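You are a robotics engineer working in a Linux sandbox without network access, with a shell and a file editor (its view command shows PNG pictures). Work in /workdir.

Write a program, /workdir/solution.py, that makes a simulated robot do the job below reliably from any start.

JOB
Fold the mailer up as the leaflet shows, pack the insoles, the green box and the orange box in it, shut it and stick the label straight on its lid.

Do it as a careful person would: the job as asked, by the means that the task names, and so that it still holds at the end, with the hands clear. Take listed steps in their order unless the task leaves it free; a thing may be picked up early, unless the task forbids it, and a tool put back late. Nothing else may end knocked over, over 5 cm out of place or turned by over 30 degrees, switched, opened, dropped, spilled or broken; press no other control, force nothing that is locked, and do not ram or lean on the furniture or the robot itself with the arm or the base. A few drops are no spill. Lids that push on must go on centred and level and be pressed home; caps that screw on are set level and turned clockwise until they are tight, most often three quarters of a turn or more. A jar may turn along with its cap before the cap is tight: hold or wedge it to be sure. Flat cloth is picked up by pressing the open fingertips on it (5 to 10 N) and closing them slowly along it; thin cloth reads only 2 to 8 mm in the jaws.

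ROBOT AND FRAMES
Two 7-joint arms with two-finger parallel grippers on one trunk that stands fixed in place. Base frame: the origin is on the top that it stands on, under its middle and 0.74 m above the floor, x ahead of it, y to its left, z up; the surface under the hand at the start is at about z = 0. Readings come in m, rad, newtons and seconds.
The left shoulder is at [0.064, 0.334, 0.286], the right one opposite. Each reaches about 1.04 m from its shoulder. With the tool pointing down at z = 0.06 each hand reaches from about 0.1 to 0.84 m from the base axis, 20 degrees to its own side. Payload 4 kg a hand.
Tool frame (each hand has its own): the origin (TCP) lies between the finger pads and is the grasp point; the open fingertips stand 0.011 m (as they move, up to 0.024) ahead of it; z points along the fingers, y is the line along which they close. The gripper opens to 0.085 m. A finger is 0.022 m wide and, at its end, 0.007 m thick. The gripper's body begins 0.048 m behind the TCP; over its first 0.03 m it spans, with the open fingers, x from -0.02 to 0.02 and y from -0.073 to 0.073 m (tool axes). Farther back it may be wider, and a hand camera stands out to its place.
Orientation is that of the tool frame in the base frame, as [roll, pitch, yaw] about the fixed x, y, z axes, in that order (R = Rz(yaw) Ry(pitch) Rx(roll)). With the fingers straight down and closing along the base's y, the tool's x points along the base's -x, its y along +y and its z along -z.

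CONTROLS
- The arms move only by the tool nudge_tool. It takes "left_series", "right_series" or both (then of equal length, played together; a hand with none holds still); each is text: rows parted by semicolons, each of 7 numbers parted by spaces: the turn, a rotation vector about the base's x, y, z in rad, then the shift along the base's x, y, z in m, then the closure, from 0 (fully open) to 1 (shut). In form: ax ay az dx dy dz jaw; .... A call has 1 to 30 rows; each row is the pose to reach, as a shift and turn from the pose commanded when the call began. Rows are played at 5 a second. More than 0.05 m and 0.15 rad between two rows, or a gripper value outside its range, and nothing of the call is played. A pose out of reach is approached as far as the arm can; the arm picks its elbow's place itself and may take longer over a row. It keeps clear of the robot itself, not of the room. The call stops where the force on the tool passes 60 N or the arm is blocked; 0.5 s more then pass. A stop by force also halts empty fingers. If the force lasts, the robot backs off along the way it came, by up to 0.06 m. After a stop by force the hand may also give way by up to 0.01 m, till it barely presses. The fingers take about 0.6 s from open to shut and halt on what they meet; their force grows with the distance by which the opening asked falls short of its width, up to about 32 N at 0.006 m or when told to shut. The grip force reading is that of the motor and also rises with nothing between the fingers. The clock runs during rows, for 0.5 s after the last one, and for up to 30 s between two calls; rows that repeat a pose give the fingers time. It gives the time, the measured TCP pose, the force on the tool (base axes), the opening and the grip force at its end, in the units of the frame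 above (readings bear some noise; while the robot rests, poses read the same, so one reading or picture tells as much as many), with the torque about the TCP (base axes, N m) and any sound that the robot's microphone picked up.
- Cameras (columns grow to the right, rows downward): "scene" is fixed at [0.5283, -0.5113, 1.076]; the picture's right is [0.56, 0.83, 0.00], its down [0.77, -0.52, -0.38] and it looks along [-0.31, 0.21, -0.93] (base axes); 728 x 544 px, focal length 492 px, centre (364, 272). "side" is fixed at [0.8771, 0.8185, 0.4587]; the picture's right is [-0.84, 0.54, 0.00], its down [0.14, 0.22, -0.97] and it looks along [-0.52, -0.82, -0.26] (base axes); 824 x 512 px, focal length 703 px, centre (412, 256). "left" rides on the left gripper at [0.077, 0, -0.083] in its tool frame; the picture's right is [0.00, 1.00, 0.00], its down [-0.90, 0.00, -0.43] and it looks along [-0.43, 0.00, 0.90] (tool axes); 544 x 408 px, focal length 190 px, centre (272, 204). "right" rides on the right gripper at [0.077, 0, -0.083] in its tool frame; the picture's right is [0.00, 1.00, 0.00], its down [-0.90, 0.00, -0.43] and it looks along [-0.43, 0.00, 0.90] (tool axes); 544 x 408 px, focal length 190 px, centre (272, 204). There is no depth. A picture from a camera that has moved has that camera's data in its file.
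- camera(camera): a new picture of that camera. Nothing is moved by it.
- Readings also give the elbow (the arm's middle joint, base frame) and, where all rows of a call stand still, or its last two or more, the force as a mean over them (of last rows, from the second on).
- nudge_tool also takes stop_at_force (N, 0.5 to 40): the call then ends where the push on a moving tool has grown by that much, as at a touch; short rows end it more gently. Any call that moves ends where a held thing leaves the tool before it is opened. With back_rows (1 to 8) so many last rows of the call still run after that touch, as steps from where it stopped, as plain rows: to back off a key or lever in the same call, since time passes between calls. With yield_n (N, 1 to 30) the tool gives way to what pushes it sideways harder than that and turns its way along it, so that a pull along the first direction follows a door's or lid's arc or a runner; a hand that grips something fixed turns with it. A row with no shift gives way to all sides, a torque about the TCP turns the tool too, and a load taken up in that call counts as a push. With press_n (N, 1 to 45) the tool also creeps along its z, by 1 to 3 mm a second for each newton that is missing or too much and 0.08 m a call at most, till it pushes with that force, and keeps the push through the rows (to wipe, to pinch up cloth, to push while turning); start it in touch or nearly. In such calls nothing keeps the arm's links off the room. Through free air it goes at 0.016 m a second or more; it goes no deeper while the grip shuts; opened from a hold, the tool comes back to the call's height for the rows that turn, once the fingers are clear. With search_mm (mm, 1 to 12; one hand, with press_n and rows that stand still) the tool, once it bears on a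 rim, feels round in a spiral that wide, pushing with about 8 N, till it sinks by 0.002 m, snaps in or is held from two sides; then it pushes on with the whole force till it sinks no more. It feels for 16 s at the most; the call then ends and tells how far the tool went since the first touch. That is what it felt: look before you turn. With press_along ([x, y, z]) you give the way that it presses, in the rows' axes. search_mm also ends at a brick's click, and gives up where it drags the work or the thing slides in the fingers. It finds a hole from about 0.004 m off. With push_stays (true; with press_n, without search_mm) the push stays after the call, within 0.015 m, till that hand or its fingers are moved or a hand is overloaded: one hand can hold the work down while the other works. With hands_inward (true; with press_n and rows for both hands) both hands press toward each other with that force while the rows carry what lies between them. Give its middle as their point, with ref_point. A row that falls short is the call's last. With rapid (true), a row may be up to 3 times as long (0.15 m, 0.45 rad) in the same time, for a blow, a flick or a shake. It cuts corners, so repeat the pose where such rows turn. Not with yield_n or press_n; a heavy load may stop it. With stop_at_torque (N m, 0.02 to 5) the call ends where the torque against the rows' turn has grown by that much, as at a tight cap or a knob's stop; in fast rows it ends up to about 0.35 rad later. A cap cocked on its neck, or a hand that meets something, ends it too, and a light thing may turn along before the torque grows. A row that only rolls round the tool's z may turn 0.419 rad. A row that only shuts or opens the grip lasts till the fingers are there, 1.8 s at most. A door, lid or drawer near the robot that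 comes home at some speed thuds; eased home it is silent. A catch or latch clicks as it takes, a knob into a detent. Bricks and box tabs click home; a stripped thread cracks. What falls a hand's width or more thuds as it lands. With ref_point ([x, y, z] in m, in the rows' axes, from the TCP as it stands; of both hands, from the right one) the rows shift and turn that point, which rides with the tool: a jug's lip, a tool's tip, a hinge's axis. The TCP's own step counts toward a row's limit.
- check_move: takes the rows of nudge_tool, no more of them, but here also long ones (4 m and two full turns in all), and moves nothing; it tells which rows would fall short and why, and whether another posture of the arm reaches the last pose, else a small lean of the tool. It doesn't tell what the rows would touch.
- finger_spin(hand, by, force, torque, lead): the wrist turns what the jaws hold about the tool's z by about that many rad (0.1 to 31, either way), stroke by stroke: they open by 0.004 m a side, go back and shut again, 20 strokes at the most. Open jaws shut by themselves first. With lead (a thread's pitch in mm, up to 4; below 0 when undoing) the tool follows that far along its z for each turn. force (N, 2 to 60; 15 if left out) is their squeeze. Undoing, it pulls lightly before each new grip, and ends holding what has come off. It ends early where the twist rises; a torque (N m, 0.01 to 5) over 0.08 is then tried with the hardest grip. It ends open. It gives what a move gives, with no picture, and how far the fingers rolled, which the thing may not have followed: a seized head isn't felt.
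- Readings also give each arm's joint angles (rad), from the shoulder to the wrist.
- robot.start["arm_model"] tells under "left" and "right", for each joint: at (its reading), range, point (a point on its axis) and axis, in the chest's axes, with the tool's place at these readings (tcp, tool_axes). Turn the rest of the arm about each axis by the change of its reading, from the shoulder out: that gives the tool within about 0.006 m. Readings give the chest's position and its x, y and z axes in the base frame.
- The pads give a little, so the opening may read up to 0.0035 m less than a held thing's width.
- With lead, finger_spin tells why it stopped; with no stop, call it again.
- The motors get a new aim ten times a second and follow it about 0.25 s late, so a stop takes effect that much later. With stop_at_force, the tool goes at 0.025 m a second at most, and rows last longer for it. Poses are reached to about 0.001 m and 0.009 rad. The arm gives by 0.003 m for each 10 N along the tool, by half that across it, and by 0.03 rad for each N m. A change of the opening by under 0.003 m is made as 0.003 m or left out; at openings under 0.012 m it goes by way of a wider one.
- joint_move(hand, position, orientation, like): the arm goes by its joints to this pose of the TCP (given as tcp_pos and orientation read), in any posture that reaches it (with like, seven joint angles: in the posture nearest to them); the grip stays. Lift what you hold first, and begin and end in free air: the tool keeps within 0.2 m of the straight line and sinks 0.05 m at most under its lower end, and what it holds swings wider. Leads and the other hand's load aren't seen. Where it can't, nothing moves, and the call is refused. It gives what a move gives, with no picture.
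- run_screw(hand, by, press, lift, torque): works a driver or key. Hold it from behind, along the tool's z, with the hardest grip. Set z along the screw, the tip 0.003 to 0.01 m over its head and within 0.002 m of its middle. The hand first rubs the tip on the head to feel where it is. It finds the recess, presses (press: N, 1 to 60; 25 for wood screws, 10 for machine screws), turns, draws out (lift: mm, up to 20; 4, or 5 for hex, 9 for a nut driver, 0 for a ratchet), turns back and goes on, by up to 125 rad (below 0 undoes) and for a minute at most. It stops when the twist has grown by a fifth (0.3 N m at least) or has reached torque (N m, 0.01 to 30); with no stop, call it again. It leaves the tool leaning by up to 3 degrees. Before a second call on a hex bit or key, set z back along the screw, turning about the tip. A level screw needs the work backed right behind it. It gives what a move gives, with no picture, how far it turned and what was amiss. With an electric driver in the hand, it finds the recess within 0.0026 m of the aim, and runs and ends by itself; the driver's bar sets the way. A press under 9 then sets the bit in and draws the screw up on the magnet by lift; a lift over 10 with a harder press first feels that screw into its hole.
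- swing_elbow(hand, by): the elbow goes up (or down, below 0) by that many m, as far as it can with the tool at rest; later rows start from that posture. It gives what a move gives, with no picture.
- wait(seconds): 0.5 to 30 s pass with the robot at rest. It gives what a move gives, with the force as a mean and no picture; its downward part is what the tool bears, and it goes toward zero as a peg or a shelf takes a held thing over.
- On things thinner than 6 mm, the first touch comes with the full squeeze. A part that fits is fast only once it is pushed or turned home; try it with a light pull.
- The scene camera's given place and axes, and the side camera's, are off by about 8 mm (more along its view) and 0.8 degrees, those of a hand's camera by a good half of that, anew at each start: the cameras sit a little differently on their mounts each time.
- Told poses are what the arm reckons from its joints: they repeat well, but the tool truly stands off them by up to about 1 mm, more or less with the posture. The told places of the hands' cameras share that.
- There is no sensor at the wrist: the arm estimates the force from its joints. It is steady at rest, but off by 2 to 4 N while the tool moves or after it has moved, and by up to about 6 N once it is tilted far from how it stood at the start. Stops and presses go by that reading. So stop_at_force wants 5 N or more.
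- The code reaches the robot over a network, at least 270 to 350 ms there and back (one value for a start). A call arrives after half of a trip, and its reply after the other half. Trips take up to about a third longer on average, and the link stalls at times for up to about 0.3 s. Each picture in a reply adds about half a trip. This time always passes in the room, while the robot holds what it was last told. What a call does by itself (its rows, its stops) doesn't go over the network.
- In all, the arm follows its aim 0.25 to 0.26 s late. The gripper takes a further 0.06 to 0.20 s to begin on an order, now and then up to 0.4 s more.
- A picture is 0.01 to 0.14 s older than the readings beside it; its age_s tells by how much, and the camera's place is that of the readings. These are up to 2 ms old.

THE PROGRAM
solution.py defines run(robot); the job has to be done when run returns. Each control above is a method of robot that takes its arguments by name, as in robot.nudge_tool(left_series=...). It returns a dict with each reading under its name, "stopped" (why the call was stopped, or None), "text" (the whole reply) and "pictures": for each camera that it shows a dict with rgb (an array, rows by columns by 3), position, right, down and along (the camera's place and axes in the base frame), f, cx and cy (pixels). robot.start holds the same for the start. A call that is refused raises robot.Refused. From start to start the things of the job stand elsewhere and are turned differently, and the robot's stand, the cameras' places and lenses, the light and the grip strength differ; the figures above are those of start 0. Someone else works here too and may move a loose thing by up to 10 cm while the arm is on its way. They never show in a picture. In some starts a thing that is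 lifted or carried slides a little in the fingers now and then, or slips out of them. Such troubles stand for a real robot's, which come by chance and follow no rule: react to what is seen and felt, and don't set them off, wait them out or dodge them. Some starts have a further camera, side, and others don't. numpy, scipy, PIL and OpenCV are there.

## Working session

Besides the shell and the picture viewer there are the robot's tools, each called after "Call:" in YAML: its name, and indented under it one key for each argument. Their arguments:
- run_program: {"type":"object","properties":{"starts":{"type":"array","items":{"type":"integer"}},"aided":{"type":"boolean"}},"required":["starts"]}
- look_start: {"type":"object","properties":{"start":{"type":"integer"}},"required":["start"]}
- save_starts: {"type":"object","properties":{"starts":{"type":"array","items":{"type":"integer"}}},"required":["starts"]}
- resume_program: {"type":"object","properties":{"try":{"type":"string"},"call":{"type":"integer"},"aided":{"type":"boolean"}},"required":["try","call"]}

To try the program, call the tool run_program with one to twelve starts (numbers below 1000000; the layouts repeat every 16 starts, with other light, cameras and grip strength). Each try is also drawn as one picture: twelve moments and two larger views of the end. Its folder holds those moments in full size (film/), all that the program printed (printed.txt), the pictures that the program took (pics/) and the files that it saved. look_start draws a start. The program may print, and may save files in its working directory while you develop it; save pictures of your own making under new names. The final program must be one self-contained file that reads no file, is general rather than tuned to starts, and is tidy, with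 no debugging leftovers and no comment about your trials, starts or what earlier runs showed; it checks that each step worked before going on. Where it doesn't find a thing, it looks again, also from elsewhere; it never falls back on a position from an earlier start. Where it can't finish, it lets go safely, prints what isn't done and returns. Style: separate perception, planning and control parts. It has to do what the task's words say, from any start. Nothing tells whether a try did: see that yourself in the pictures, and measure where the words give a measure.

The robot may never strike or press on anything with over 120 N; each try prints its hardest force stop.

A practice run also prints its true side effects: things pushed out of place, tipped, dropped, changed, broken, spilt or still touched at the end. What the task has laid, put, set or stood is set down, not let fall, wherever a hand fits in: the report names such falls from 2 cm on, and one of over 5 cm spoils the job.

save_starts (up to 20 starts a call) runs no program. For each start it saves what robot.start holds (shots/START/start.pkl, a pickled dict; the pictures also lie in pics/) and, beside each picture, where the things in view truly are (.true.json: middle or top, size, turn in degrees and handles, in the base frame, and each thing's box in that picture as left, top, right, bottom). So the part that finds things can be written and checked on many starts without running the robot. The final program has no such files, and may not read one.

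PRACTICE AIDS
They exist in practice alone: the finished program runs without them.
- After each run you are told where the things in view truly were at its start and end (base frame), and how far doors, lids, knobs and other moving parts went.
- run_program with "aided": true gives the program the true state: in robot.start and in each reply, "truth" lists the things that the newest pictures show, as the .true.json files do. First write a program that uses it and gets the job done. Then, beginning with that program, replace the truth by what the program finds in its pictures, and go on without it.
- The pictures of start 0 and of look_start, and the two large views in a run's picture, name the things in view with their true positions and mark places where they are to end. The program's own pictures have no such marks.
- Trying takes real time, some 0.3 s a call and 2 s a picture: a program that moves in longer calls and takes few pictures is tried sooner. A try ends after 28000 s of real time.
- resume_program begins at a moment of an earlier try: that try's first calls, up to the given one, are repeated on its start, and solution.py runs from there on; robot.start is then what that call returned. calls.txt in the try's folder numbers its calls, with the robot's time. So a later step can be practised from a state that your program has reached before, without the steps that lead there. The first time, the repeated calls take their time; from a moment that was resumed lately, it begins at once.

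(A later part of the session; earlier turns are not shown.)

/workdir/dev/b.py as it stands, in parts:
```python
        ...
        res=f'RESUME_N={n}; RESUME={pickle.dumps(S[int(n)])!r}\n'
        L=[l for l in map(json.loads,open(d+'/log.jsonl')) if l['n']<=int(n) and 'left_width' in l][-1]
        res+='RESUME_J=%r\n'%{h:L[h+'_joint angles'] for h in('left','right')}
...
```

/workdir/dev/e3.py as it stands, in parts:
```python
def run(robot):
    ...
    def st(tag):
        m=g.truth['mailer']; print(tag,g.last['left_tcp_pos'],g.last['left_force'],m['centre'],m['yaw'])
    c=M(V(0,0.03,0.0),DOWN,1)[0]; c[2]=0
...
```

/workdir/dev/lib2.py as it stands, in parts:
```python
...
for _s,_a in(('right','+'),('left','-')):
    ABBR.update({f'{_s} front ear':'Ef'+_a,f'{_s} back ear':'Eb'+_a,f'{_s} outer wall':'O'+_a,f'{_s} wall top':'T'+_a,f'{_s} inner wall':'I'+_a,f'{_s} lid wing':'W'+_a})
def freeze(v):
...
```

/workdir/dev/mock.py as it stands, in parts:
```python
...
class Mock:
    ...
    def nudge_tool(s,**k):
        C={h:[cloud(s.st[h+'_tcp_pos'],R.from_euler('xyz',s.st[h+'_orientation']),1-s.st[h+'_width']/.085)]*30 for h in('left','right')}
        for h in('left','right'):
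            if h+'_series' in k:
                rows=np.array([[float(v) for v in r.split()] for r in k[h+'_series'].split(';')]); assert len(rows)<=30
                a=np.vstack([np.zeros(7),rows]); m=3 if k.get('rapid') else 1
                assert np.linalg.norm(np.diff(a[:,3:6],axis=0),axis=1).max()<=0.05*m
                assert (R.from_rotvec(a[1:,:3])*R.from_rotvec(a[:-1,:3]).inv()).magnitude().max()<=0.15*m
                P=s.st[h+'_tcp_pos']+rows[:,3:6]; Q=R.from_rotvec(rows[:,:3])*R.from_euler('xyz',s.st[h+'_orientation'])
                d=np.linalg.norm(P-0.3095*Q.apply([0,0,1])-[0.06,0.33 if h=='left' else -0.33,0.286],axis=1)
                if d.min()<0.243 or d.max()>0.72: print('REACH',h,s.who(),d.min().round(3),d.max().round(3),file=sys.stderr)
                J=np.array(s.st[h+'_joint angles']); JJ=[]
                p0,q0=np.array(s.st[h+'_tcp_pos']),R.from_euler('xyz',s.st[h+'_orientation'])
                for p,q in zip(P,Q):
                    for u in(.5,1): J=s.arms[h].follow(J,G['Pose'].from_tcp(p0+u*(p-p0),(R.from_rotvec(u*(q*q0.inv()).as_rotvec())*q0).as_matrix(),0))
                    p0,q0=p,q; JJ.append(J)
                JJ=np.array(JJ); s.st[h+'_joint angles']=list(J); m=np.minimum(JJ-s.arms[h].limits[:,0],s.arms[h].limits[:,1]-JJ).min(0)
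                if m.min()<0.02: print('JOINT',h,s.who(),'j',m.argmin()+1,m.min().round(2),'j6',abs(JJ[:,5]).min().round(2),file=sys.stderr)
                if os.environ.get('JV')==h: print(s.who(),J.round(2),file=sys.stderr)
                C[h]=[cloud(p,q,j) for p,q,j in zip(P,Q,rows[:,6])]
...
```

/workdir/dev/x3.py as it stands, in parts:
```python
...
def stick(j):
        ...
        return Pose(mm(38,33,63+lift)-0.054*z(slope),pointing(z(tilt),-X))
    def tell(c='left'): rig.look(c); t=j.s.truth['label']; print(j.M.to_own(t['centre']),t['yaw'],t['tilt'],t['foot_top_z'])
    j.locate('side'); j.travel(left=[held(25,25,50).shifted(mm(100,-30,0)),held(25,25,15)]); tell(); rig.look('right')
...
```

Call:
run_program:
  starts: [17,19,22,23,25,31]
  aided: true

```text
start 17: the program ran to its end; ended at 159 s after 68 calls; force stops 0; side effects: order box is still touched; picture: runs/055_start17/film.png
truly, at the start (base frame, m): mailer middle [0.157, -0.172, 0.002], turned 106.0 degrees; insoles middle [0.182, -0.628, 0.017], turned -173.0 degrees; mailer inside top [0.153, -0.173, 0.003], turned 106.0 degrees; green box middle [0.173, -0.548, 0.017], turned -173.0 degrees; orange box middle [0.163, -0.463, 0.017], turned -173.0 degrees; label middle [0.107, 0.163, 0.075], turned 62.0 degrees; work t-shirt middle [-0.102, -0.782, 0.048], its own corners (two of the hem, then the upper outer ends) [[-0.111, -0.688, 0.008], [-0.083, -0.792, 0.006], [-0.231, -0.701, 0.016], [-0.043, -0.713, 0.005]], the middle of its top edge [-0.135, -0.892, 0.008], 12% lying open; laundry tub middle [-0.125, -0.79, 0.043], turned -180.0 degrees; goods board middle [0.173, -0.553, 0.005], turned -173.0 degrees; mailer front wall middle [0.233, -0.15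, 0.002], turned to 0.0 degrees (shut 90.0, open 0.0); mailer right front ear middle [0.201, -0.043, 0.002], turned to -0.0 degrees (shut 90.0, open 0.0)
truly, at the end (base frame, m): mailer middle [0.316, -0.163, 0.0], turned 89.0 degrees; insoles middle [0.182, -0.628, 0.017], turned -173.0 degrees; mailer inside top [0.312, -0.162, 0.002], turned 89.0 degrees; green box middle [0.173, -0.548, 0.017], turned -173.0 degrees; orange box middle [0.163, -0.463, 0.017], turned -173.0 degrees; label middle [0.107, 0.163, 0.075], turned 62.0 degrees; mailer right lid wing middle [0.255, -0.057, 0.114], turned to 0.1 degrees (shut 90.0, open 0.0); mailer front wall middle [0.372, -0.163, 0.022], turned to 84.2 degrees (shut 90.0, open 0.0); mailer left front ear middle [0.374, -0.274, 0.02], turned to -12.5 degrees (shut 90.0, open 0.0); mailer left outer wall middle [0.314, -0.287, 0.0], turned to 0.3 degrees (shut 90.0, open 0.0); mailer back wall middle [0.263, -0.162, 0.038], turned to 72.3 degrees (shut 90.0, open 0.0); mailer right back ear middle [0.258, -0.051, 0.035], turned to -19.4 degrees (shut 90.0, open 0.0); mailer left back ear middle [0.254, -0.271, 0.035], turned to -19.4 degrees (shut 90.0, open 0.0); mailer right inner wall middle [0.321, 0.026, 0.011], turned to 21.6 degrees (shut 90.0, open 0.0); mailer right wall top middle [0.319, -0.005, 0.0], turned to 0.7 degrees (shut 90.0, open 0.0); mailer left wall top middle [0.313, -0.32, 0.001], turned to -1.2 degrees (shut 90.0, open 0.0)
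truly, parts that move: mailer front wall turns from 90 (shut) to 0 (open) degrees: 0 at the start, 0 to 147 on the way, 84.2 at the end; mailer right front ear turns from 90 (shut) to 0 (open) degrees: -0 at the start, -27.9 to -0 on the way, -12.5 at the end; mailer right outer wall turns from 90 (shut) to 0 (open) degrees: -0 at the start, -0 to 0.4 on the way, -0 at the end; mailer right wall top turns from 90 (shut) to 0 (open) degrees: -0 at the start, -0 to 2.3 on the way, 0.7 at the end; mailer right inner wall turns from 90 (shut) to 0 (open) degrees: -0 at the start, -0 to 51.3 on the way, 21.6 at the end; mailer left front ear turns from 90 (shut) to 0 (open) degrees: -0 at the start, -27.9 to -0 on the way, -12.5 at the end; mailer right back ear turns from 90 (shut) to 0 (open) degrees: 0 at the start, -45 to 0.2 on the way, -19.4 at the end; mailer left inner wall turns from 90 (shut) to 0 (open) degrees: -0 at the start, -0 to 1.5 on the way, 1.3 at the end
0:5 1:19 2:52 TROUBLE fold_side:clamp.grip the fingers missed the card
[68] t159 M(316,-163,89) F84 B72 L5 K23 Ef+-12 Eb+-19 I+22 Ef--12 Eb--19

start 19: the program ran to its end; ended at 164 s after 68 calls; force stops 0; side effects: order box front is still touched; order box left dust is still touched; picture: runs/055_start19/film.png
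truly, at the start (base frame, m): mailer middle [0.228, -0.204, 0.002], turned 115.0 degrees; insoles middle [0.217, -0.56, 0.017], turned 1.0 degrees; mailer inside top [0.224, -0.206, 0.003], turned 115.0 degrees; green box middle [0.218, -0.641, 0.017], turned 1.0 degrees; orange box middle [0.22, -0.726, 0.017], turned 1.0 degrees; label middle [0.202, 0.146, 0.075], turned 61.0 degrees; mailer right front ear middle [0.252, -0.07, 0.002], turned to -0.0 degrees (shut 90.0, open 0.0); goods board middle [0.218, -0.636, 0.005], turned 1.0 degrees; mailer front wall middle [0.299, -0.171, 0.002], turned to 0.0 degrees (shut 90.0, open 0.0); mailer right outer wall middle [0.176, -0.091, 0.002], turned to -0.0 degrees (shut 90.0, open 0.0); mailer right wall top middle [0.162, -0.061, 0.002], turned to -0.0 degrees (shut 90.0, open 0.0); work t-shirt middle [-0.052, -0.832, 0.048], its own corners (two of the hem, then the upper outer ends) [[-0.061, -0.738, 0.008], [-0.033, -0.842, 0.006], [-0.181, -0.751, 0.016], [0.007, -0.763, 0.005]], the middle of its top edge [-0.085, -0.942, 0.008], 12% lying open; mailer right inner wall middle [0.148, -0.031, 0.002], turned to -0.0 degrees (shut 90.0, open 0.0); label feeder middle [0.159, 0.17, 0.038], turned 61.0 degrees; mailer left front ear middle [0.345, -0.273, 0.002], turned to -0.0 degrees (shut 90.0, open 0.0); laundry tub middle [-0.075, -0.84, 0.043], turned -180.0 degrees
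truly, at the end (base frame, m): mailer middle [0.247, -0.163, 0.037], turned 91.0 degrees; insoles middle [0.217, -0.56, 0.017], turned 1.0 degrees; mailer inside top [0.245, -0.163, 0.041], turned 91.0 degrees; green box middle [0.218, -0.641, 0.017], turned 1.0 degrees; orange box middle [0.22, -0.726, 0.017], turned 1.0 degrees; label middle [0.202, 0.146, 0.075], turned 61.0 degrees; mailer front wall middle [0.312, -0.162, 0.002], turned to 44.9 degrees (shut 90.0, open 0.0); mailer left front ear middle [0.313, -0.273, 0.002], turned to -0.0 degrees (shut 90.0, open 0.0); mailer right lid wing middle [0.274, -0.058, 0.159], turned to -0.9 degrees (shut 90.0, open 0.0); mailer right inner wall middle [0.252, 0.026, 0.045], turned to 22.4 degrees (shut 90.0, open 0.0); mailer right wall top middle [0.244, -0.005, 0.037], turned to 0.6 degrees (shut 90.0, open 0.0); mailer right back ear middle [0.22, -0.054, 0.101], turned to -25.3 degrees (shut 90.0, open 0.0); mailer right outer wall middle [0.245, -0.039, 0.037], turned to 0.2 degrees (shut 90.0, open 0.0); mailer left outer wall middle [0.25, -0.287, 0.037], turned to 0.9 degrees (shut 90.0, open 0.0); mailer right front ear middle [0.308, -0.05, 0.002], turned to -0.2 degrees (shut 90.0, open 0.0); mailer left wall top middle [0.251, -0.321, 0.037], turned to -1.2 degrees (shut 90.0, open 0.0)
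truly, parts that move: mailer right front ear turns from 90 (shut) to 0 (open) degrees: -0 at the start, -27 to -0 on the way, -0.2 at the end; mailer front wall turns from 90 (shut) to 0 (open) degrees: 0 at the start, 0 to 146.1 on the way, 44.9 at the end; mailer right outer wall turns from 90 (shut) to 0 (open) degrees: -0 at the start, -0 to 0.3 on the way, 0.2 at the end; mailer right wall top turns from 90 (shut) to 0 (open) degrees: -0 at the start, -0 to 1.8 on the way, 0.6 at the end; mailer right inner wall turns from 90 (shut) to 0 (open) degrees: -0 at the start, -0 to 52.2 on the way, 22.4 at the end; mailer left front ear turns from 90 (shut) to 0 (open) degrees: -0 at the start, -27 to -0 on the way, -0 at the end; mailer left inner wall turns from 90 (shut) to 0 (open) degrees: -0 at the start, -0 to 1.4 on the way, 1.1 at the end; mailer left wall top turns from 90 (shut) to 0 (open) degrees: -0 at the start, -1.3 to -0 on the way, -1.2 at the end
0:5 1:19 2:52 TROUBLE fold_side:clamp.grip the fingers missed the card
[68] t164 M(247,-163,91) F45 B88 K23 Eb+-25 I+22 Eb--25

start 22: the program ran to its end; ended at 427 s after 186 calls; force stops 0; side effects: order box right side is still touched; order box right inner is still touched; picture: runs/055_start22/film.png
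truly, at the start (base frame, m): mailer middle [0.216, -0.17, 0.002], turned 72.0 degrees; insoles middle [0.242, -0.61, 0.017], turned -180.0 degrees; mailer inside top [0.212, -0.169, 0.003], turned 72.0 degrees; green box middle [0.242, -0.53, 0.017], turned -180.0 degrees; orange box middle [0.242, -0.445, 0.017], turned -180.0 degrees; label middle [0.25, 0.181, 0.075], turned 103.0 degrees; mailer right front ear middle [0.324, -0.087, 0.002], turned to -0.0 degrees (shut 90.0, open 0.0); mailer right wall top middle [0.264, -0.019, 0.002], turned to -0.0 degrees (shut 90.0, open 0.0); mailer right inner wall middle [0.274, 0.012, 0.002], turned to -0.0 degrees (shut 90.0, open 0.0); mailer right outer wall middle [0.254, -0.052, 0.002], turned to -0.0 degrees (shut 90.0, open 0.0); mailer front wall middle [0.292, -0.194, 0.002], turned to 0.0 degrees (shut 90.0, open 0.0); mailer right back ear middle [0.175, -0.04, 0.002], turned to 0.0 degrees (shut 90.0, open 0.0); goods board middle [0.242, -0.535, 0.005], turned -180.0 degrees; mailer back wall middle [0.14, -0.146, 0.002], turned to -0.0 degrees (shut 90.0, open 0.0); label feeder middle [0.202, 0.17, 0.038], turned 103.0 degrees; mailer left front ear middle [0.257, -0.3, 0.002], turned to -0.0 degrees (shut 90.0, open 0.0)
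truly, at the end (base frame, m): mailer middle [0.256, -0.151, 0.003], turned 112.0 degrees; insoles middle [0.259, -0.154, 0.012], turned -63.0 degrees; mailer inside top [0.252, -0.152, 0.004], turned 112.0 degrees; green box middle [0.258, -0.152, 0.028], turned -69.0 degrees; orange box middle [0.257, -0.153, 0.045], turned -68.0 degrees; label middle [0.25, 0.181, 0.075], turned 103.0 degrees; mailer right wall top middle [0.223, -0.067, 0.064], turned to 85.0 degrees (shut 90.0, open 0.0); mailer right front ear middle [0.248, -0.057, 0.031], turned to 89.4 degrees (shut 90.0, open 0.0); mailer right inner wall middle [0.224, -0.07, 0.035], turned to 95.5 degrees (shut 90.0, open 0.0); mailer right outer wall middle [0.221, -0.064, 0.034], turned to 89.7 degrees (shut 90.0, open 0.0); mailer tuck flap middle [0.131, -0.202, 0.163], turned to 22.8 degrees (shut 90.0, open 0.0); mailer front wall middle [0.302, -0.132, 0.032], turned to 90.7 degrees (shut 90.0, open 0.0); mailer left lid wing middle [0.198, -0.287, 0.097], turned to 0.2 degrees (shut 90.0, open 0.0); mailer right back ear middle [0.15, -0.075, 0.026], turned to -17.8 degrees (shut 90.0, open 0.0); mailer lid middle [0.158, -0.191, 0.097], turned to -1.1 degrees (shut 90.0, open 0.0); mailer back wall middle [0.196, -0.175, 0.03], turned to 57.6 degrees (shut 90.0, open 0.0)
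truly, parts that move: mailer right front ear turns from 90 (shut) to 0 (open) degrees: -0 at the start, -37.4 to 166.6 on the way, 89.4 at the end; mailer right wall top turns from 90 (shut) to 0 (open) degrees: -0 at the start, -0 to 99.1 on the way, 85 at the end; mailer right inner wall turns from 90 (shut) to 0 (open) degrees: -0 at the start, -0 to 120.6 on the way, 95.5 at the end; mailer right outer wall turns from 90 (shut) to 0 (open) degrees: -0 at the start, -0 to 90.6 on the way, 89.7 at the end; mailer front wall turns from 90 (shut) to 0 (open) degrees: 0 at the start, 0 to 149.3 on the way, 90.7 at the end; mailer right back ear turns from 90 (shut) to 0 (open) degrees: 0 at the start, -59.5 to 0.2 on the way, -17.8 at the end; mailer back wall turns from 90 (shut) to 0 (open) degrees: -0 at the start, -0 to 156.8 on the way, 57.6 at the end; mailer left front ear turns from 90 (shut) to 0 (open) degrees: -0 at the start, -37.4 to 162.3 on the way, 89.4 at the end
0:5 1:19 2:52 3:96 4:140 5:152 6:164 7:176 TROUBLE fold_flaps:tuck.grip the fingers missed the card
[186] t427 M(256,-151,112) F91 B58 K23 Ef+89 Eb+-18 O+90 T+85 I+96 W+3 Ef-89 Eb--18 O-90 T-86 I-93

start 23: the program ran to its end; ended at 160 s after 68 calls; force stops 0; side effects: order box front is still touched; picture: runs/055_start23/film.png
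truly, at the start (base frame, m): mailer middle [0.197, -0.252, 0.002], turned 80.0 degrees; insoles middle [-0.003, -0.633, 0.017], turned 96.0 degrees; mailer inside top [0.193, -0.251, 0.003], turned 80.0 degrees; green box middle [0.077, -0.625, 0.017], turned 96.0 degrees; orange box middle [0.162, -0.617, 0.017], turned 96.0 degrees; label middle [0.187, 0.048, 0.075], turned 81.0 degrees; mailer left front ear middle [0.254, -0.375, 0.002], turned to -0.0 degrees (shut 90.0, open 0.0); mailer front wall middle [0.275, -0.265, 0.002], turned to 0.0 degrees (shut 90.0, open 0.0); mailer right front ear middle [0.293, -0.156, 0.002], turned to -0.0 degrees (shut 90.0, open 0.0); mailer right inner wall middle [0.23, -0.064, 0.002], turned to -0.0 degrees (shut 90.0, open 0.0); mailer left wall top middle [0.169, -0.407, 0.002], turned to -0.0 degrees (shut 90.0, open 0.0); mailer left outer wall middle [0.175, -0.374, 0.002], turned to -0.0 degrees (shut 90.0, open 0.0); mailer left inner wall middle [0.164, -0.44, 0.002], turned to -0.0 degrees (shut 90.0, open 0.0); mailer right wall top middle [0.224, -0.096, 0.002], turned to -0.0 degrees (shut 90.0, open 0.0); mailer right outer wall middle [0.218, -0.13, 0.002], turned to -0.0 degrees (shut 90.0, open 0.0); label feeder middle [0.137, 0.056, 0.038], turned 81.0 degrees
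truly, at the end (base frame, m): mailer middle [0.255, -0.161, 0.025], turned 91.0 degrees; insoles middle [-0.003, -0.633, 0.017], turned 96.0 degrees; mailer inside top [0.253, -0.161, 0.028], turned 91.0 degrees; green box middle [0.077, -0.625, 0.017], turned 96.0 degrees; orange box middle [0.162, -0.617, 0.017], turned 96.0 degrees; label middle [0.187, 0.048, 0.075], turned 81.0 degrees; mailer left front ear middle [0.325, -0.271, 0.016], turned to -3.4 degrees (shut 90.0, open 0.0); mailer front wall middle [0.323, -0.16, 0.018], turned to 62.8 degrees (shut 90.0, open 0.0); mailer right lid wing middle [0.258, -0.057, 0.145], turned to 0.0 degrees (shut 90.0, open 0.0); mailer right inner wall middle [0.262, 0.026, 0.043], turned to 23.4 degrees (shut 90.0, open 0.0); mailer right wall top middle [0.255, -0.003, 0.03], turned to 0.8 degrees (shut 90.0, open 0.0); mailer right outer wall middle [0.254, -0.037, 0.027], turned to 5.3 degrees (shut 90.0, open 0.0); mailer right back ear middle [0.214, -0.053, 0.078], turned to -26.4 degrees (shut 90.0, open 0.0); mailer right front ear middle [0.321, -0.048, 0.017], turned to -3.5 degrees (shut 90.0, open 0.0); mailer left outer wall middle [0.26, -0.285, 0.028], turned to 6.6 degrees (shut 90.0, open 0.0); mailer left wall top middle [0.262, -0.318, 0.031], turned to -1.3 degrees (shut 90.0, open 0.0)
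truly, parts that move: mailer left front ear turns from 90 (shut) to 0 (open) degrees: -0 at the start, -45.3 to -0 on the way, -3.4 at the end; mailer front wall turns from 90 (shut) to 0 (open) degrees: 0 at the start, 0 to 151.4 on the way, 62.8 at the end; mailer right front ear turns from 90 (shut) to 0 (open) degrees: -0 at the start, -45.3 to -0 on the way, -3.5 at the end; mailer right inner wall turns from 90 (shut) to 0 (open) degrees: -0 at the start, -0 to 53.5 on the way, 23.4 at the end; mailer left wall top turns from 90 (shut) to 0 (open) degrees: -0 at the start, -1.4 to -0 on the way, -1.3 at the end; mailer left outer wall turns from 90 (shut) to 0 (open) degrees: -0 at the start, -0.1 to 6.6 on the way, 6.6 at the end; mailer left inner wall turns from 90 (shut) to 0 (open) degrees: -0 at the start, -0 to 1.5 on the way, 1.3 at the end; mailer right wall top turns from 90 (shut) to 0 (open) degrees: -0 at the start, -0 to 1.2 on the way, 0.8 at the end
0:5 1:19 2:52 TROUBLE fold_side:clamp.grip the fingers missed the card
[68] t160 M(255,-161,91) F63 B89 K24 Ef+-4 Eb+-26 O+5 I+23 Ef--3 Eb--26 O-7

start 25: the program ran to its end; ended at 584 s after 257 calls; force stops 0; side effects: none; picture: runs/055_start25/film.png
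truly, at the start (base frame, m): mailer middle [0.208, -0.274, 0.002], turned 117.0 degrees; insoles middle [0.094, -0.622, 0.017], turned 92.0 degrees; mailer inside top [0.205, -0.276, 0.003], turned 117.0 degrees; green box middle [0.175, -0.62, 0.017], turned 92.0 degrees; orange box middle [0.26, -0.618, 0.017], turned 92.0 degrees; label middle [0.201, 0.096, 0.075], turned 104.0 degrees; mailer right front ear middle [0.227, -0.14, 0.002], turned to -0.0 degrees (shut 90.0, open 0.0); goods board middle [0.17, -0.62, 0.005], turned 92.0 degrees; label feeder middle [0.153, 0.084, 0.038], turned 104.0 degrees; mailer front wall middle [0.279, -0.238, 0.002], turned to 0.0 degrees (shut 90.0, open 0.0); work t-shirt middle [-0.052, -0.882, 0.048], its own corners (two of the hem, then the upper outer ends) [[-0.061, -0.788, 0.008], [-0.033, -0.892, 0.006], [-0.181, -0.801, 0.016], [0.007, -0.813, 0.005]], the middle of its top edge [-0.085, -0.992, 0.008], 12% lying open; mailer right outer wall middle [0.151, -0.164, 0.002], turned to -0.0 degrees (shut 90.0, open 0.0); mailer right wall top middle [0.136, -0.134, 0.002], turned to -0.0 degrees (shut 90.0, open 0.0); mailer right inner wall middle [0.121, -0.105, 0.002], turned to -0.0 degrees (shut 90.0, open 0.0); laundry tub middle [-0.075, -0.89, 0.043], turned -180.0 degrees; mailer left front ear middle [0.329, -0.338, 0.002], turned to -0.0 degrees (shut 90.0, open 0.0)
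truly, at the end (base frame, m): mailer middle [0.252, -0.147, 0.002], turned 106.0 degrees; insoles middle [0.253, -0.147, 0.011], turned -69.0 degrees; mailer inside top [0.248, -0.148, 0.003], turned 106.0 degrees; green box middle [0.252, -0.147, 0.027], turned -73.0 degrees; orange box middle [0.251, -0.146, 0.043], turned -74.0 degrees; label middle [0.252, -0.147, 0.062], turned 106.0 degrees; mailer lid middle [0.252, -0.147, 0.06], turned to 91.4 degrees (shut 90.0, open 0.0); mailer back wall middle [0.206, -0.16, 0.032], turned to 91.2 degrees (shut 90.0, open 0.0); mailer left wall top middle [0.277, -0.233, 0.063], turned to 87.8 degrees (shut 90.0, open 0.0); mailer right front ear middle [0.254, -0.052, 0.031], turned to 89.4 degrees (shut 90.0, open 0.0); mailer right wall top middle [0.227, -0.06, 0.063], turned to 83.1 degrees (shut 90.0, open 0.0); mailer left lid wing middle [0.273, -0.225, 0.038], turned to 91.7 degrees (shut 90.0, open 0.0); mailer left back ear middle [0.251, -0.241, 0.03], turned to 89.4 degrees (shut 90.0, open 0.0); mailer left inner wall middle [0.276, -0.23, 0.033], turned to 91.5 degrees (shut 90.0, open 0.0); mailer left outer wall middle [0.278, -0.237, 0.032], turned to 89.5 degrees (shut 90.0, open 0.0); mailer right lid wing middle [0.228, -0.069, 0.038], turned to 92.3 degrees (shut 90.0, open 0.0)
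truly, parts that move: mailer right front ear turns from 90 (shut) to 0 (open) degrees: -0 at the start, -27.9 to 165.6 on the way, 89.4 at the end; mailer front wall turns from 90 (shut) to 0 (open) degrees: 0 at the start, 0 to 146.9 on the way, 89.2 at the end; mailer right outer wall turns from 90 (shut) to 0 (open) degrees: -0 at the start, -0 to 90.6 on the way, 89.6 at the end; mailer right wall top turns from 90 (shut) to 0 (open) degrees: -0 at the start, -0 to 99 on the way, 83.1 at the end; mailer right inner wall turns from 90 (shut) to 0 (open) degrees: -0 at the start, -0 to 119.5 on the way, 96.1 at the end; mailer left front ear turns from 90 (shut) to 0 (open) degrees: -0 at the start, -27.9 to 163.6 on the way, 89.4 at the end; mailer left inner wall turns from 90 (shut) to 0 (open) degrees: -0 at the start, -0 to 115.3 on the way, 91.5 at the end; mailer left wall top turns from 90 (shut) to 0 (open) degrees: -0 at the start, -1.3 to 99.1 on the way, 87.8 at the end
0:5 1:19 2:52 3:96 4:139 5:151 6:163 7:175 8:216   STOP 226 shut:guide row 11 (left hand): the held thing left the tool; the commanded pose is now the
9:233 10:257 [257] t583 M(252,-147,106) F89 B91 L91 K88 Ef+89 Eb+89 O+90 T+83 I+96 W+92 Ef-89 Eb-89 O-90 T-88 I-92 W-92

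start 31: the program ran to its end; ended at 219 s after 87 calls; force stops 0; side effects: order box is still touched; order box front is still touched; picture: runs/055_start31/film.png
truly, at the start (base frame, m): mailer middle [0.152, -0.175, 0.002], turned 79.0 degrees; insoles middle [-0.008, -0.566, 0.017], turned 87.0 degrees; mailer inside top [0.148, -0.174, 0.003], turned 79.0 degrees; green box middle [0.072, -0.571, 0.017], turned 87.0 degrees; orange box middle [0.157, -0.576, 0.017], turned 87.0 degrees; label middle [0.108, 0.165, 0.075], turned 115.0 degrees; work t-shirt middle [-0.102, -0.832, 0.048], its own corners (two of the hem, then the upper outer ends) [[-0.111, -0.738, 0.008], [-0.083, -0.842, 0.006], [-0.231, -0.751, 0.016], [-0.043, -0.763, 0.005]], the middle of its top edge [-0.135, -0.942, 0.008], 12% lying open; mailer right front ear middle [0.25, -0.081, 0.002], turned to -0.0 degrees (shut 90.0, open 0.0); laundry tub middle [-0.125, -0.84, 0.043], turned -180.0 degrees; mailer right inner wall middle [0.189, 0.012, 0.002], turned to -0.0 degrees (shut 90.0, open 0.0); mailer right wall top middle [0.182, -0.02, 0.002], turned to -0.0 degrees (shut 90.0, open 0.0); mailer right outer wall middle [0.176, -0.053, 0.002], turned to -0.0 degrees (shut 90.0, open 0.0); mailer front wall middle [0.23, -0.19, 0.002], turned to 0.0 degrees (shut 90.0, open 0.0); goods board middle [0.067, -0.571, 0.005], turned 87.0 degrees; mailer right back ear middle [0.097, -0.051, 0.002], turned to 0.0 degrees (shut 90.0, open 0.0); mailer left front ear middle [0.208, -0.299, 0.002], turned to -0.0 degrees (shut 90.0, open 0.0)
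truly, at the end (base frame, m): mailer middle [0.283, -0.163, 0.005], turned 90.0 degrees; insoles middle [-0.008, -0.566, 0.017], turned 87.0 degrees; mailer inside top [0.279, -0.163, 0.007], turned 90.0 degrees; green box middle [0.072, -0.571, 0.017], turned 87.0 degrees; orange box middle [0.157, -0.576, 0.017], turned 87.0 degrees; label middle [0.108, 0.165, 0.075], turned 115.0 degrees; mailer right lid wing middle [0.247, -0.07, 0.121], turned to 62.4 degrees (shut 90.0, open 0.0); mailer front wall middle [0.332, -0.163, 0.028], turned to 98.5 degrees (shut 90.0, open 0.0); mailer left front ear middle [0.337, -0.273, 0.026], turned to -14.1 degrees (shut 90.0, open 0.0); mailer left outer wall middle [0.283, -0.287, 0.005], turned to 0.9 degrees (shut 90.0, open 0.0); mailer right back ear middle [0.252, -0.065, 0.043], turned to 68.3 degrees (shut 90.0, open 0.0); mailer lid middle [0.228, -0.163, 0.121], turned to 2.0 degrees (shut 90.0, open 0.0); mailer back wall middle [0.232, -0.163, 0.043], turned to 76.7 degrees (shut 90.0, open 0.0); mailer left wall top middle [0.283, -0.32, 0.006], turned to -1.1 degrees (shut 90.0, open 0.0); mailer tuck flap middle [0.235, -0.163, 0.193], turned to 23.4 degrees (shut 90.0, open 0.0); mailer left back ear middle [0.226, -0.273, 0.041], turned to -17.2 degrees (shut 90.0, open 0.0)
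truly, parts that move: mailer right front ear turns from 90 (shut) to 0 (open) degrees: -0 at the start, -32 to 1.6 on the way, 1.2 at the end; mailer right inner wall turns from 90 (shut) to 0 (open) degrees: -0 at the start, -0 to 52.5 on the way, 32.7 at the end; mailer right wall top turns from 90 (shut) to 0 (open) degrees: -0 at the start, -0.4 to 2 on the way, -0.4 at the end; mailer right outer wall turns from 90 (shut) to 0 (open) degrees: -0 at the start, -1.6 to 0.5 on the way, 0.5 at the end; mailer front wall turns from 90 (shut) to 0 (open) degrees: 0 at the start, 0 to 148 on the way, 98.5 at the end; mailer right back ear turns from 90 (shut) to 0 (open) degrees: 0 at the start, -39 to 135 on the way, 68.3 at the end; mailer left front ear turns from 90 (shut) to 0 (open) degrees: -0 at the start, -32 to -0 on the way, -14.1 at the end; mailer left inner wall turns from 90 (shut) to 0 (open) degrees: -0 at the start, -0 to 1.7 on the way, 1.4 at the end
0:5 1:19 2:52 TROUBLE fold_side:roll.release the tab did not click home
[87] t218 M(283,-163,90) F98 B77 K23 Eb+68 I+33 W+62 Ef--14 Eb--17
```

```bash
cd /workdir; cat > dev/lg.py <<'E'
"""lg.py RUN lo-hi [keys]: per call tag, changes of truth and forces (mailer frame)"""
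import sys,json,glob,numpy as np
ABBR={'front wall':'F','back wall':'B','lid':'L','tuck flap':'K'}
for _s,_a in(('right','+'),('left','-')):
    ABBR.update({f'{_s} front ear':'Ef'+_a,f'{_s} back ear':'Eb'+_a,f'{_s} outer wall':'O'+_a,f'{_s} wall top':'T'+_a,f'{_s} inner wall':'I'+_a,f'{_s} lid wing':'W'+_a})
keys=sys.argv[3:]
for d in sorted(glob.glob('/workdir/runs/'+sys.argv[1].replace('_','_start') + ('' if '_' in sys.argv[1] else '*'))):
  print('##',d.split('/')[-1]); T={}; shown={}; rng=sys.argv[2]
  for l in map(json.loads,open(d+'/log.jsonl')):
    tr=l.get('truth') or []; tr=tr.get('things',[]) if isinstance(tr,dict) else tr
    for t in tr: T[t['name']]=t
    if rng[0].isdigit():
        lo,hi=map(int,rng.split('-'))
        if not lo<=l['n']<=hi: continue
    elif not any(r in l['tag'] for r in rng.split(',')): continue
    m=T.get('mailer',dict(centre=[0,0,0],yaw=90,tilt=0)); out=[]; a=np.radians(m['yaw']); R=np.array([[np.cos(a),-np.sin(a),0],[np.sin(a),np.cos(a),0],[0,0,1]])
    def ch(k,v,tol,fmt='%.0f',default=1e9):
        v=np.atleast_1d(np.array(v,float))
        if (not keys and k not in('lj','rj','lp','rp','ins','gre','ora','lab') or k in keys) and np.abs(v-shown.get(k,default)).max()>tol: shown[k]=v; out.append(k+'='+','.join(fmt%x for x in v))
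    ch('M',[*np.array(m['centre'])*1e3,m['yaw'],m['tilt']],1.5)
    for n,k in ABBR.items():
        if 'mailer '+n in T: ch(k,T['mailer '+n]['now'],2,default=0)
    for n in('insoles','green box','orange box','label'):
        if n in T: t=T[n]; ch(n[:3],[*np.array(t['centre'])*1e3,t['yaw'],t['tilt'],*np.array(t.get('foot_top_z',[]))*1e3],1.5)
    if 'left_force' in l:
        for h in('left','right'):
            ch(h[0],np.array(l[h+'_force'])@R,3,default=0); ch(h[0]+'w',l[h+'_width']*1e3,0.6,'%.1f') if l[h+'_width']<.07 else 0; ch(h[0]+'j',l[h+'_joint angles'],.05,'%.2f'); ch(h[0]+'p',np.array(l[h+'_tcp_pos'])*1e3,1)
    if out: print(l['n'],l['tag'].split(':')[-1] if l['call']!='camera' else 'cam',' '.join(out))
E
python3 dev/lg.py 055_17 7-68 M F B l r rw; python3 dev/lg.py 055_19 58-68 M F B r rw;  python3 dev/lg.py 055_22 40-84 M F B Eb+ l r rw; python3 dev/lg.py 055_31 58-78 M F B Eb+ l r rw
```

```text
## 055_start17
7 cam M=157,-172,2,106,0
9 hold l=0,-1,18 rw=0.0
10 hold l=1,-1,31
12 lift F=55 r=-3,-16,13
13 leave F=24 r=2,0,-1
14 bend F=132 r=1,-3,1
15 crease F=144 r=3,-2,21
16 crease F=146 r=2,-2,27
18 relax F=87 r=4,-1,2
19 hold l=0,-0,-2
25 grip F=83
26 carry M=281,-160,2,90,0
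34 hold r=6,5,27
35 hold r=4,4,31
37 lift l=1,14,8
38 leave l=-1,1,-2
39 lift.hold r=3,0,2
40 holder_comes r=3,0,-1
43 hold r=4,3,28
44 hold r=7,2,34
45 bend M=284,-161,5,90,9
46 bend M=283,-161,2,90,1 B=132 l=-2,4,1
47 crease B=140 l=1,6,18
48 crease B=145 l=4,7,27
49 crease F=70 B=153 l=-1,2,17
50 relax l=0,0,-0
51 hold B=90 r=0,0,1
53 worker_comes r=4,-0,3
56 hold r=7,2,26
57 hold r=9,3,30
59 lift M=284,-163,2,90,0 l=12,3,11
60 leave l=-0,2,-1 r=6,2,31
61 lift.hold r=3,-0,2
62 rise B=85
63 clamp.comes rw=34.0
68 clamp.grip M=316,-163,0,89,9 F=84 B=72 rw=0.0
## 055_start19
58 cam M=283,-160,2,89,0 F=69 B=92
59 lift r=4,-0,33 rw=0.0
61 lift.hold r=1,1,0
62 rise B=88
63 clamp.comes rw=33.7
68 clamp.grip M=247,-163,37,91,45 F=45 r=3,0,14 rw=0.0
## 055_start22
40 holder_comes M=292,-163,2,82,0 F=83 rw=0.0
43 hold r=6,-3,24
44 hold r=7,-2,36
46 bend B=134
47 crease B=141 l=5,3,21
48 crease B=146 l=8,2,32
49 crease F=68 B=157 Eb+=-60 l=0,-4,16
50 relax l=-0,-1,-2
51 hold r=0,-2,-2
53 worker_comes B=93 Eb+=-28
56 hold r=5,-1,24
57 hold r=6,1,33
59 lift l=12,2,12
60 leave l=-1,-2,-3
61 lift.hold r=-0,-3,-1
62 rise B=89
63 clamp.comes l=0,1,-2 rw=33.9
68 clamp.grip M=293,-160,2,83,0 F=90 r=-1,-3,13 rw=2.8
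69 roll.looks r=-1,-5,22
71 ear.comes B=81
72 ear.bend r=1,-4,12
73 ear.relax r=0,-5,17
74 ear.comes r=1,-5,14
75 ear.bend r=0,-4,8
76 ear.relax r=1,-6,13
78 roll.right_back B=92
79 roll.looks r=-2,-4,14
82 roll.raise_wall M=293,-162,2,83,1 Eb+=-44 l=3,2,-1
83 roll.curl B=76 Eb+=-39 l=2,-2,5 r=0,-6,21
84 roll.pinch l=5,2,12 r=-0,-6,6
## 055_start31
58 cam M=282,-161,2,90,0 F=77 B=89 Eb+=-17
59 lift l=12,1,14 r=5,1,34 rw=0.0
60 leave l=-2,-0,1
61 lift.hold r=2,0,0
63 clamp.comes rw=34.3
68 clamp.grip M=283,-162,6,90,11 F=100 B=86 r=1,1,4 rw=3.1
72 ear.bend M=278,-167,5,94,8 B=82 Eb+=135 l=2,-1,1 r=-2,0,9 rw=4.7
73 ear.relax M=283,-163,5,90,9 B=80 Eb+=74 r=1,-2,4 rw=3.1
75 ear.bend M=271,-175,8,104,10 F=105 r=-1,4,7 rw=8.6
76 ear.relax M=283,-162,6,90,11 F=101 l=-1,-2,-0 r=1,-0,2 rw=3.1
78 roll.right_back l=-0,2,-0
```

```bash
cd /workdir && python3 dev/lg.py 055 crease F B Eb+ Ef+ | tr '\n' ' ' | sed 's/##/\n/g; s/crease//g'; echo; python3 dev/lg.py 055_25 62-257 | cut -c1-150
```

```text
 055_start17 15  F=144 Ef+=-17 16  F=146 Ef+=-26 47  F=83 B=140 Ef+=-12 48  B=145 49  F=70 B=153 Eb+=-45 
 055_start19 15  F=142 Ef+=-13 16  F=145 Ef+=-23 17  Ef+=-27 47  F=83 B=140 Ef+=-12 48  B=146 49  F=69 B=156 Eb+=-55 
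 055_start22 15  F=144 Ef+=-17 16  F=147 Ef+=-27 17  F=149 Ef+=-37 47  F=83 B=141 Ef+=-16 48  B=146 49  F=68 B=157 Eb+=-60 
 055_start23 15  F=143 Ef+=-16 16  F=147 Ef+=-27 17  F=151 Ef+=-45 47  F=83 B=141 Ef+=-20 48  B=146 49  F=71 B=156 Eb+=-57 
 055_start25 15  F=142 Ef+=-12 16  F=146 Ef+=-24 17  Ef+=-28 47  F=83 B=140 Ef+=-12 48  B=144 49  F=76 B=153 Eb+=-45 
 055_start31 15  F=143 Ef+=-16 16  F=146 Ef+=-26 17  Ef+=-32 47  F=83 B=140 Ef+=-14 48  B=144 49  F=78 B=151 Eb+=-39 
## 055_start25
62 rise M=284,-161,2,85,0 F=75 B=88 K=24 Ef+=-12 Eb+=-19 I+=23 Ef-=-12 Eb-=-19 lw=0.0 rw=0.0
63 clamp.comes rw=34.0
68 clamp.grip M=278,-162,2,86,0 F=89 r=-3,5,11 rw=3.0
69 carry M=305,-160,2,79,0 B=83 r=-0,1,19
73 ear.bend B=77 Eb+=149 r=1,-0,10
74 ear.relax Eb+=83
75 ear.comes r=1,1,15
76 ear.bend M=307,-160,2,78,0 Ef+=166 r=2,-1,2
77 ear.relax M=305,-160,2,78,0 Ef+=92 r=2,-2,14
78 roll.goes_behind r=1,-0,11
79 roll.right_back B=90
83 roll.raise_wall B=86 Eb+=90 O+=90 T+=9 I+=35 l=0,-2,3 r=-0,-0,18
84 roll.curl T+=99 I+=54 l=4,0,9 lw=23.3 r=1,-0,11
85 roll.pinch Ef+=96 Eb+=95 T+=86 I+=78 l=7,2,19 lw=18.5
86 roll.rock_out Ef+=90 Eb+=90 T+=60 I+=120 l=1,0,15 lw=9.6 r=-3,-1,14
87 roll.rock_in T+=86 I+=94 l=4,3,19 lw=13.3
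88 roll.release l=-0,-1,1 lw=39.6
92 carry M=256,-118,2,103,0 B=89 r=1,-1,10
93 clamp.release M=253,-120,2,103,0 r=-0,2,-2 rw=30.0
97 worker_comes lw=0.0 rw=0.0
100 hold l=0,-0,15
101 hold l=-0,1,30
103 lift T-=2 I-=55 r=-11,0,12
104 leave I-=24 r=0,0,-2
105 lift.hold l=-1,-2,1
107 clamp.comes lw=34.4
112 clamp.grip M=252,-116,2,102,0 l=-2,-1,8 lw=3.0
116 ear.bend Eb-=155
119 ear.bend Ef-=164 Eb-=86 l=-2,-0,11
121 roll.looks Ef-=91
124 roll.raise_wall O-=90 T-=9 I-=35 r=-3,1,-1
125 roll.curl Eb-=90 T-=99 I-=56 l=-1,0,8 r=-4,0,4 rw=23.3
126 roll.pinch Ef-=96 Eb-=96 T-=83 I-=81 r=-9,2,13 rw=18.9
127 roll.rock_out Ef-=90 Eb-=90 T-=64 I-=115 r=1,1,12 rw=10.0
128 roll.rock_in T-=90 I-=90 r=-3,2,21 rw=14.1
129 roll.release r=-1,-1,-1 rw=40.3
132 lid.comes rw=0.0
134 step_aside L=-24 l=-4,-1,10
135 carry M=255,-161,2,92,0 l=-1,-2,6
136 clamp.release M=253,-158,2,94,0 l=-1,-1,1 lw=30.0
142 pack rw=64.0
144 pack rw=26.6
150 pack rw=59.2
154 pack rw=68.1
156 pack rw=52.9
162 pack rw=67.7
166 pack rw=59.9
168 pack rw=45.1
174 pack rw=60.7
177 wall.comes lw=36.3
179 wall.grip lw=9.6
180 carry M=254,-152,2,112,0
181 tuck.comes r=4,1,-2
185 tuck.grip L=-21 K=21 rw=3.0
186 tuck.bend L=0 K=137 W-=-22 l=-2,2,2
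188 tuck.relax K=84 W-=-10
189 tuck.release L=-9 rw=30.0
190 wing.comes r=0,1,-1 rw=0.0
193 wing.bend L=-16 K=80 W-=160 l=1,1,2
195 wing.relax W-=92
196 step_aside L=-14
200 carry M=256,-181,2,68,0
201 wall.release T+=84 lw=36.3
203 wall.comes rw=35.9
205 wall.grip rw=9.6
206 wing.comes lw=0.0
209 wing.bend M=254,-180,2,68,0 W+=161 l=0,-2,3
211 wing.relax W+=92
215 carry M=250,-150,2,108,0
216 wall.release T-=88 rw=36.3
217 holder_comes rw=0.0
221 hold r=-2,1,8
222 hold r=-3,1,27
225 catch M=251,-148,2,107,0 L=29
226 guide L=50 K=115 lw=36.6 r=-2,1,4
227 guide L=64 K=106 l=-1,1,6 lw=60.3 r=-4,-1,32
228 press_home L=91 K=89 lw=49.2
229 leave l=-1,-0,1
230 shut r=-0,2,-2
237 peel.comes l=-1,0,4 lw=30.3
239 peel.grip l=-3,-4,10 lw=0.7
240 peel.peel l=0,0,3
242 other_looks B=91
244 comes I+=96
248 cam L=88 K=91
250 pin L=92 K=88 r=2,2,5
251 release lw=10.0
252 dab r=-3,-0,-3
253 dab r=0,0,0
```

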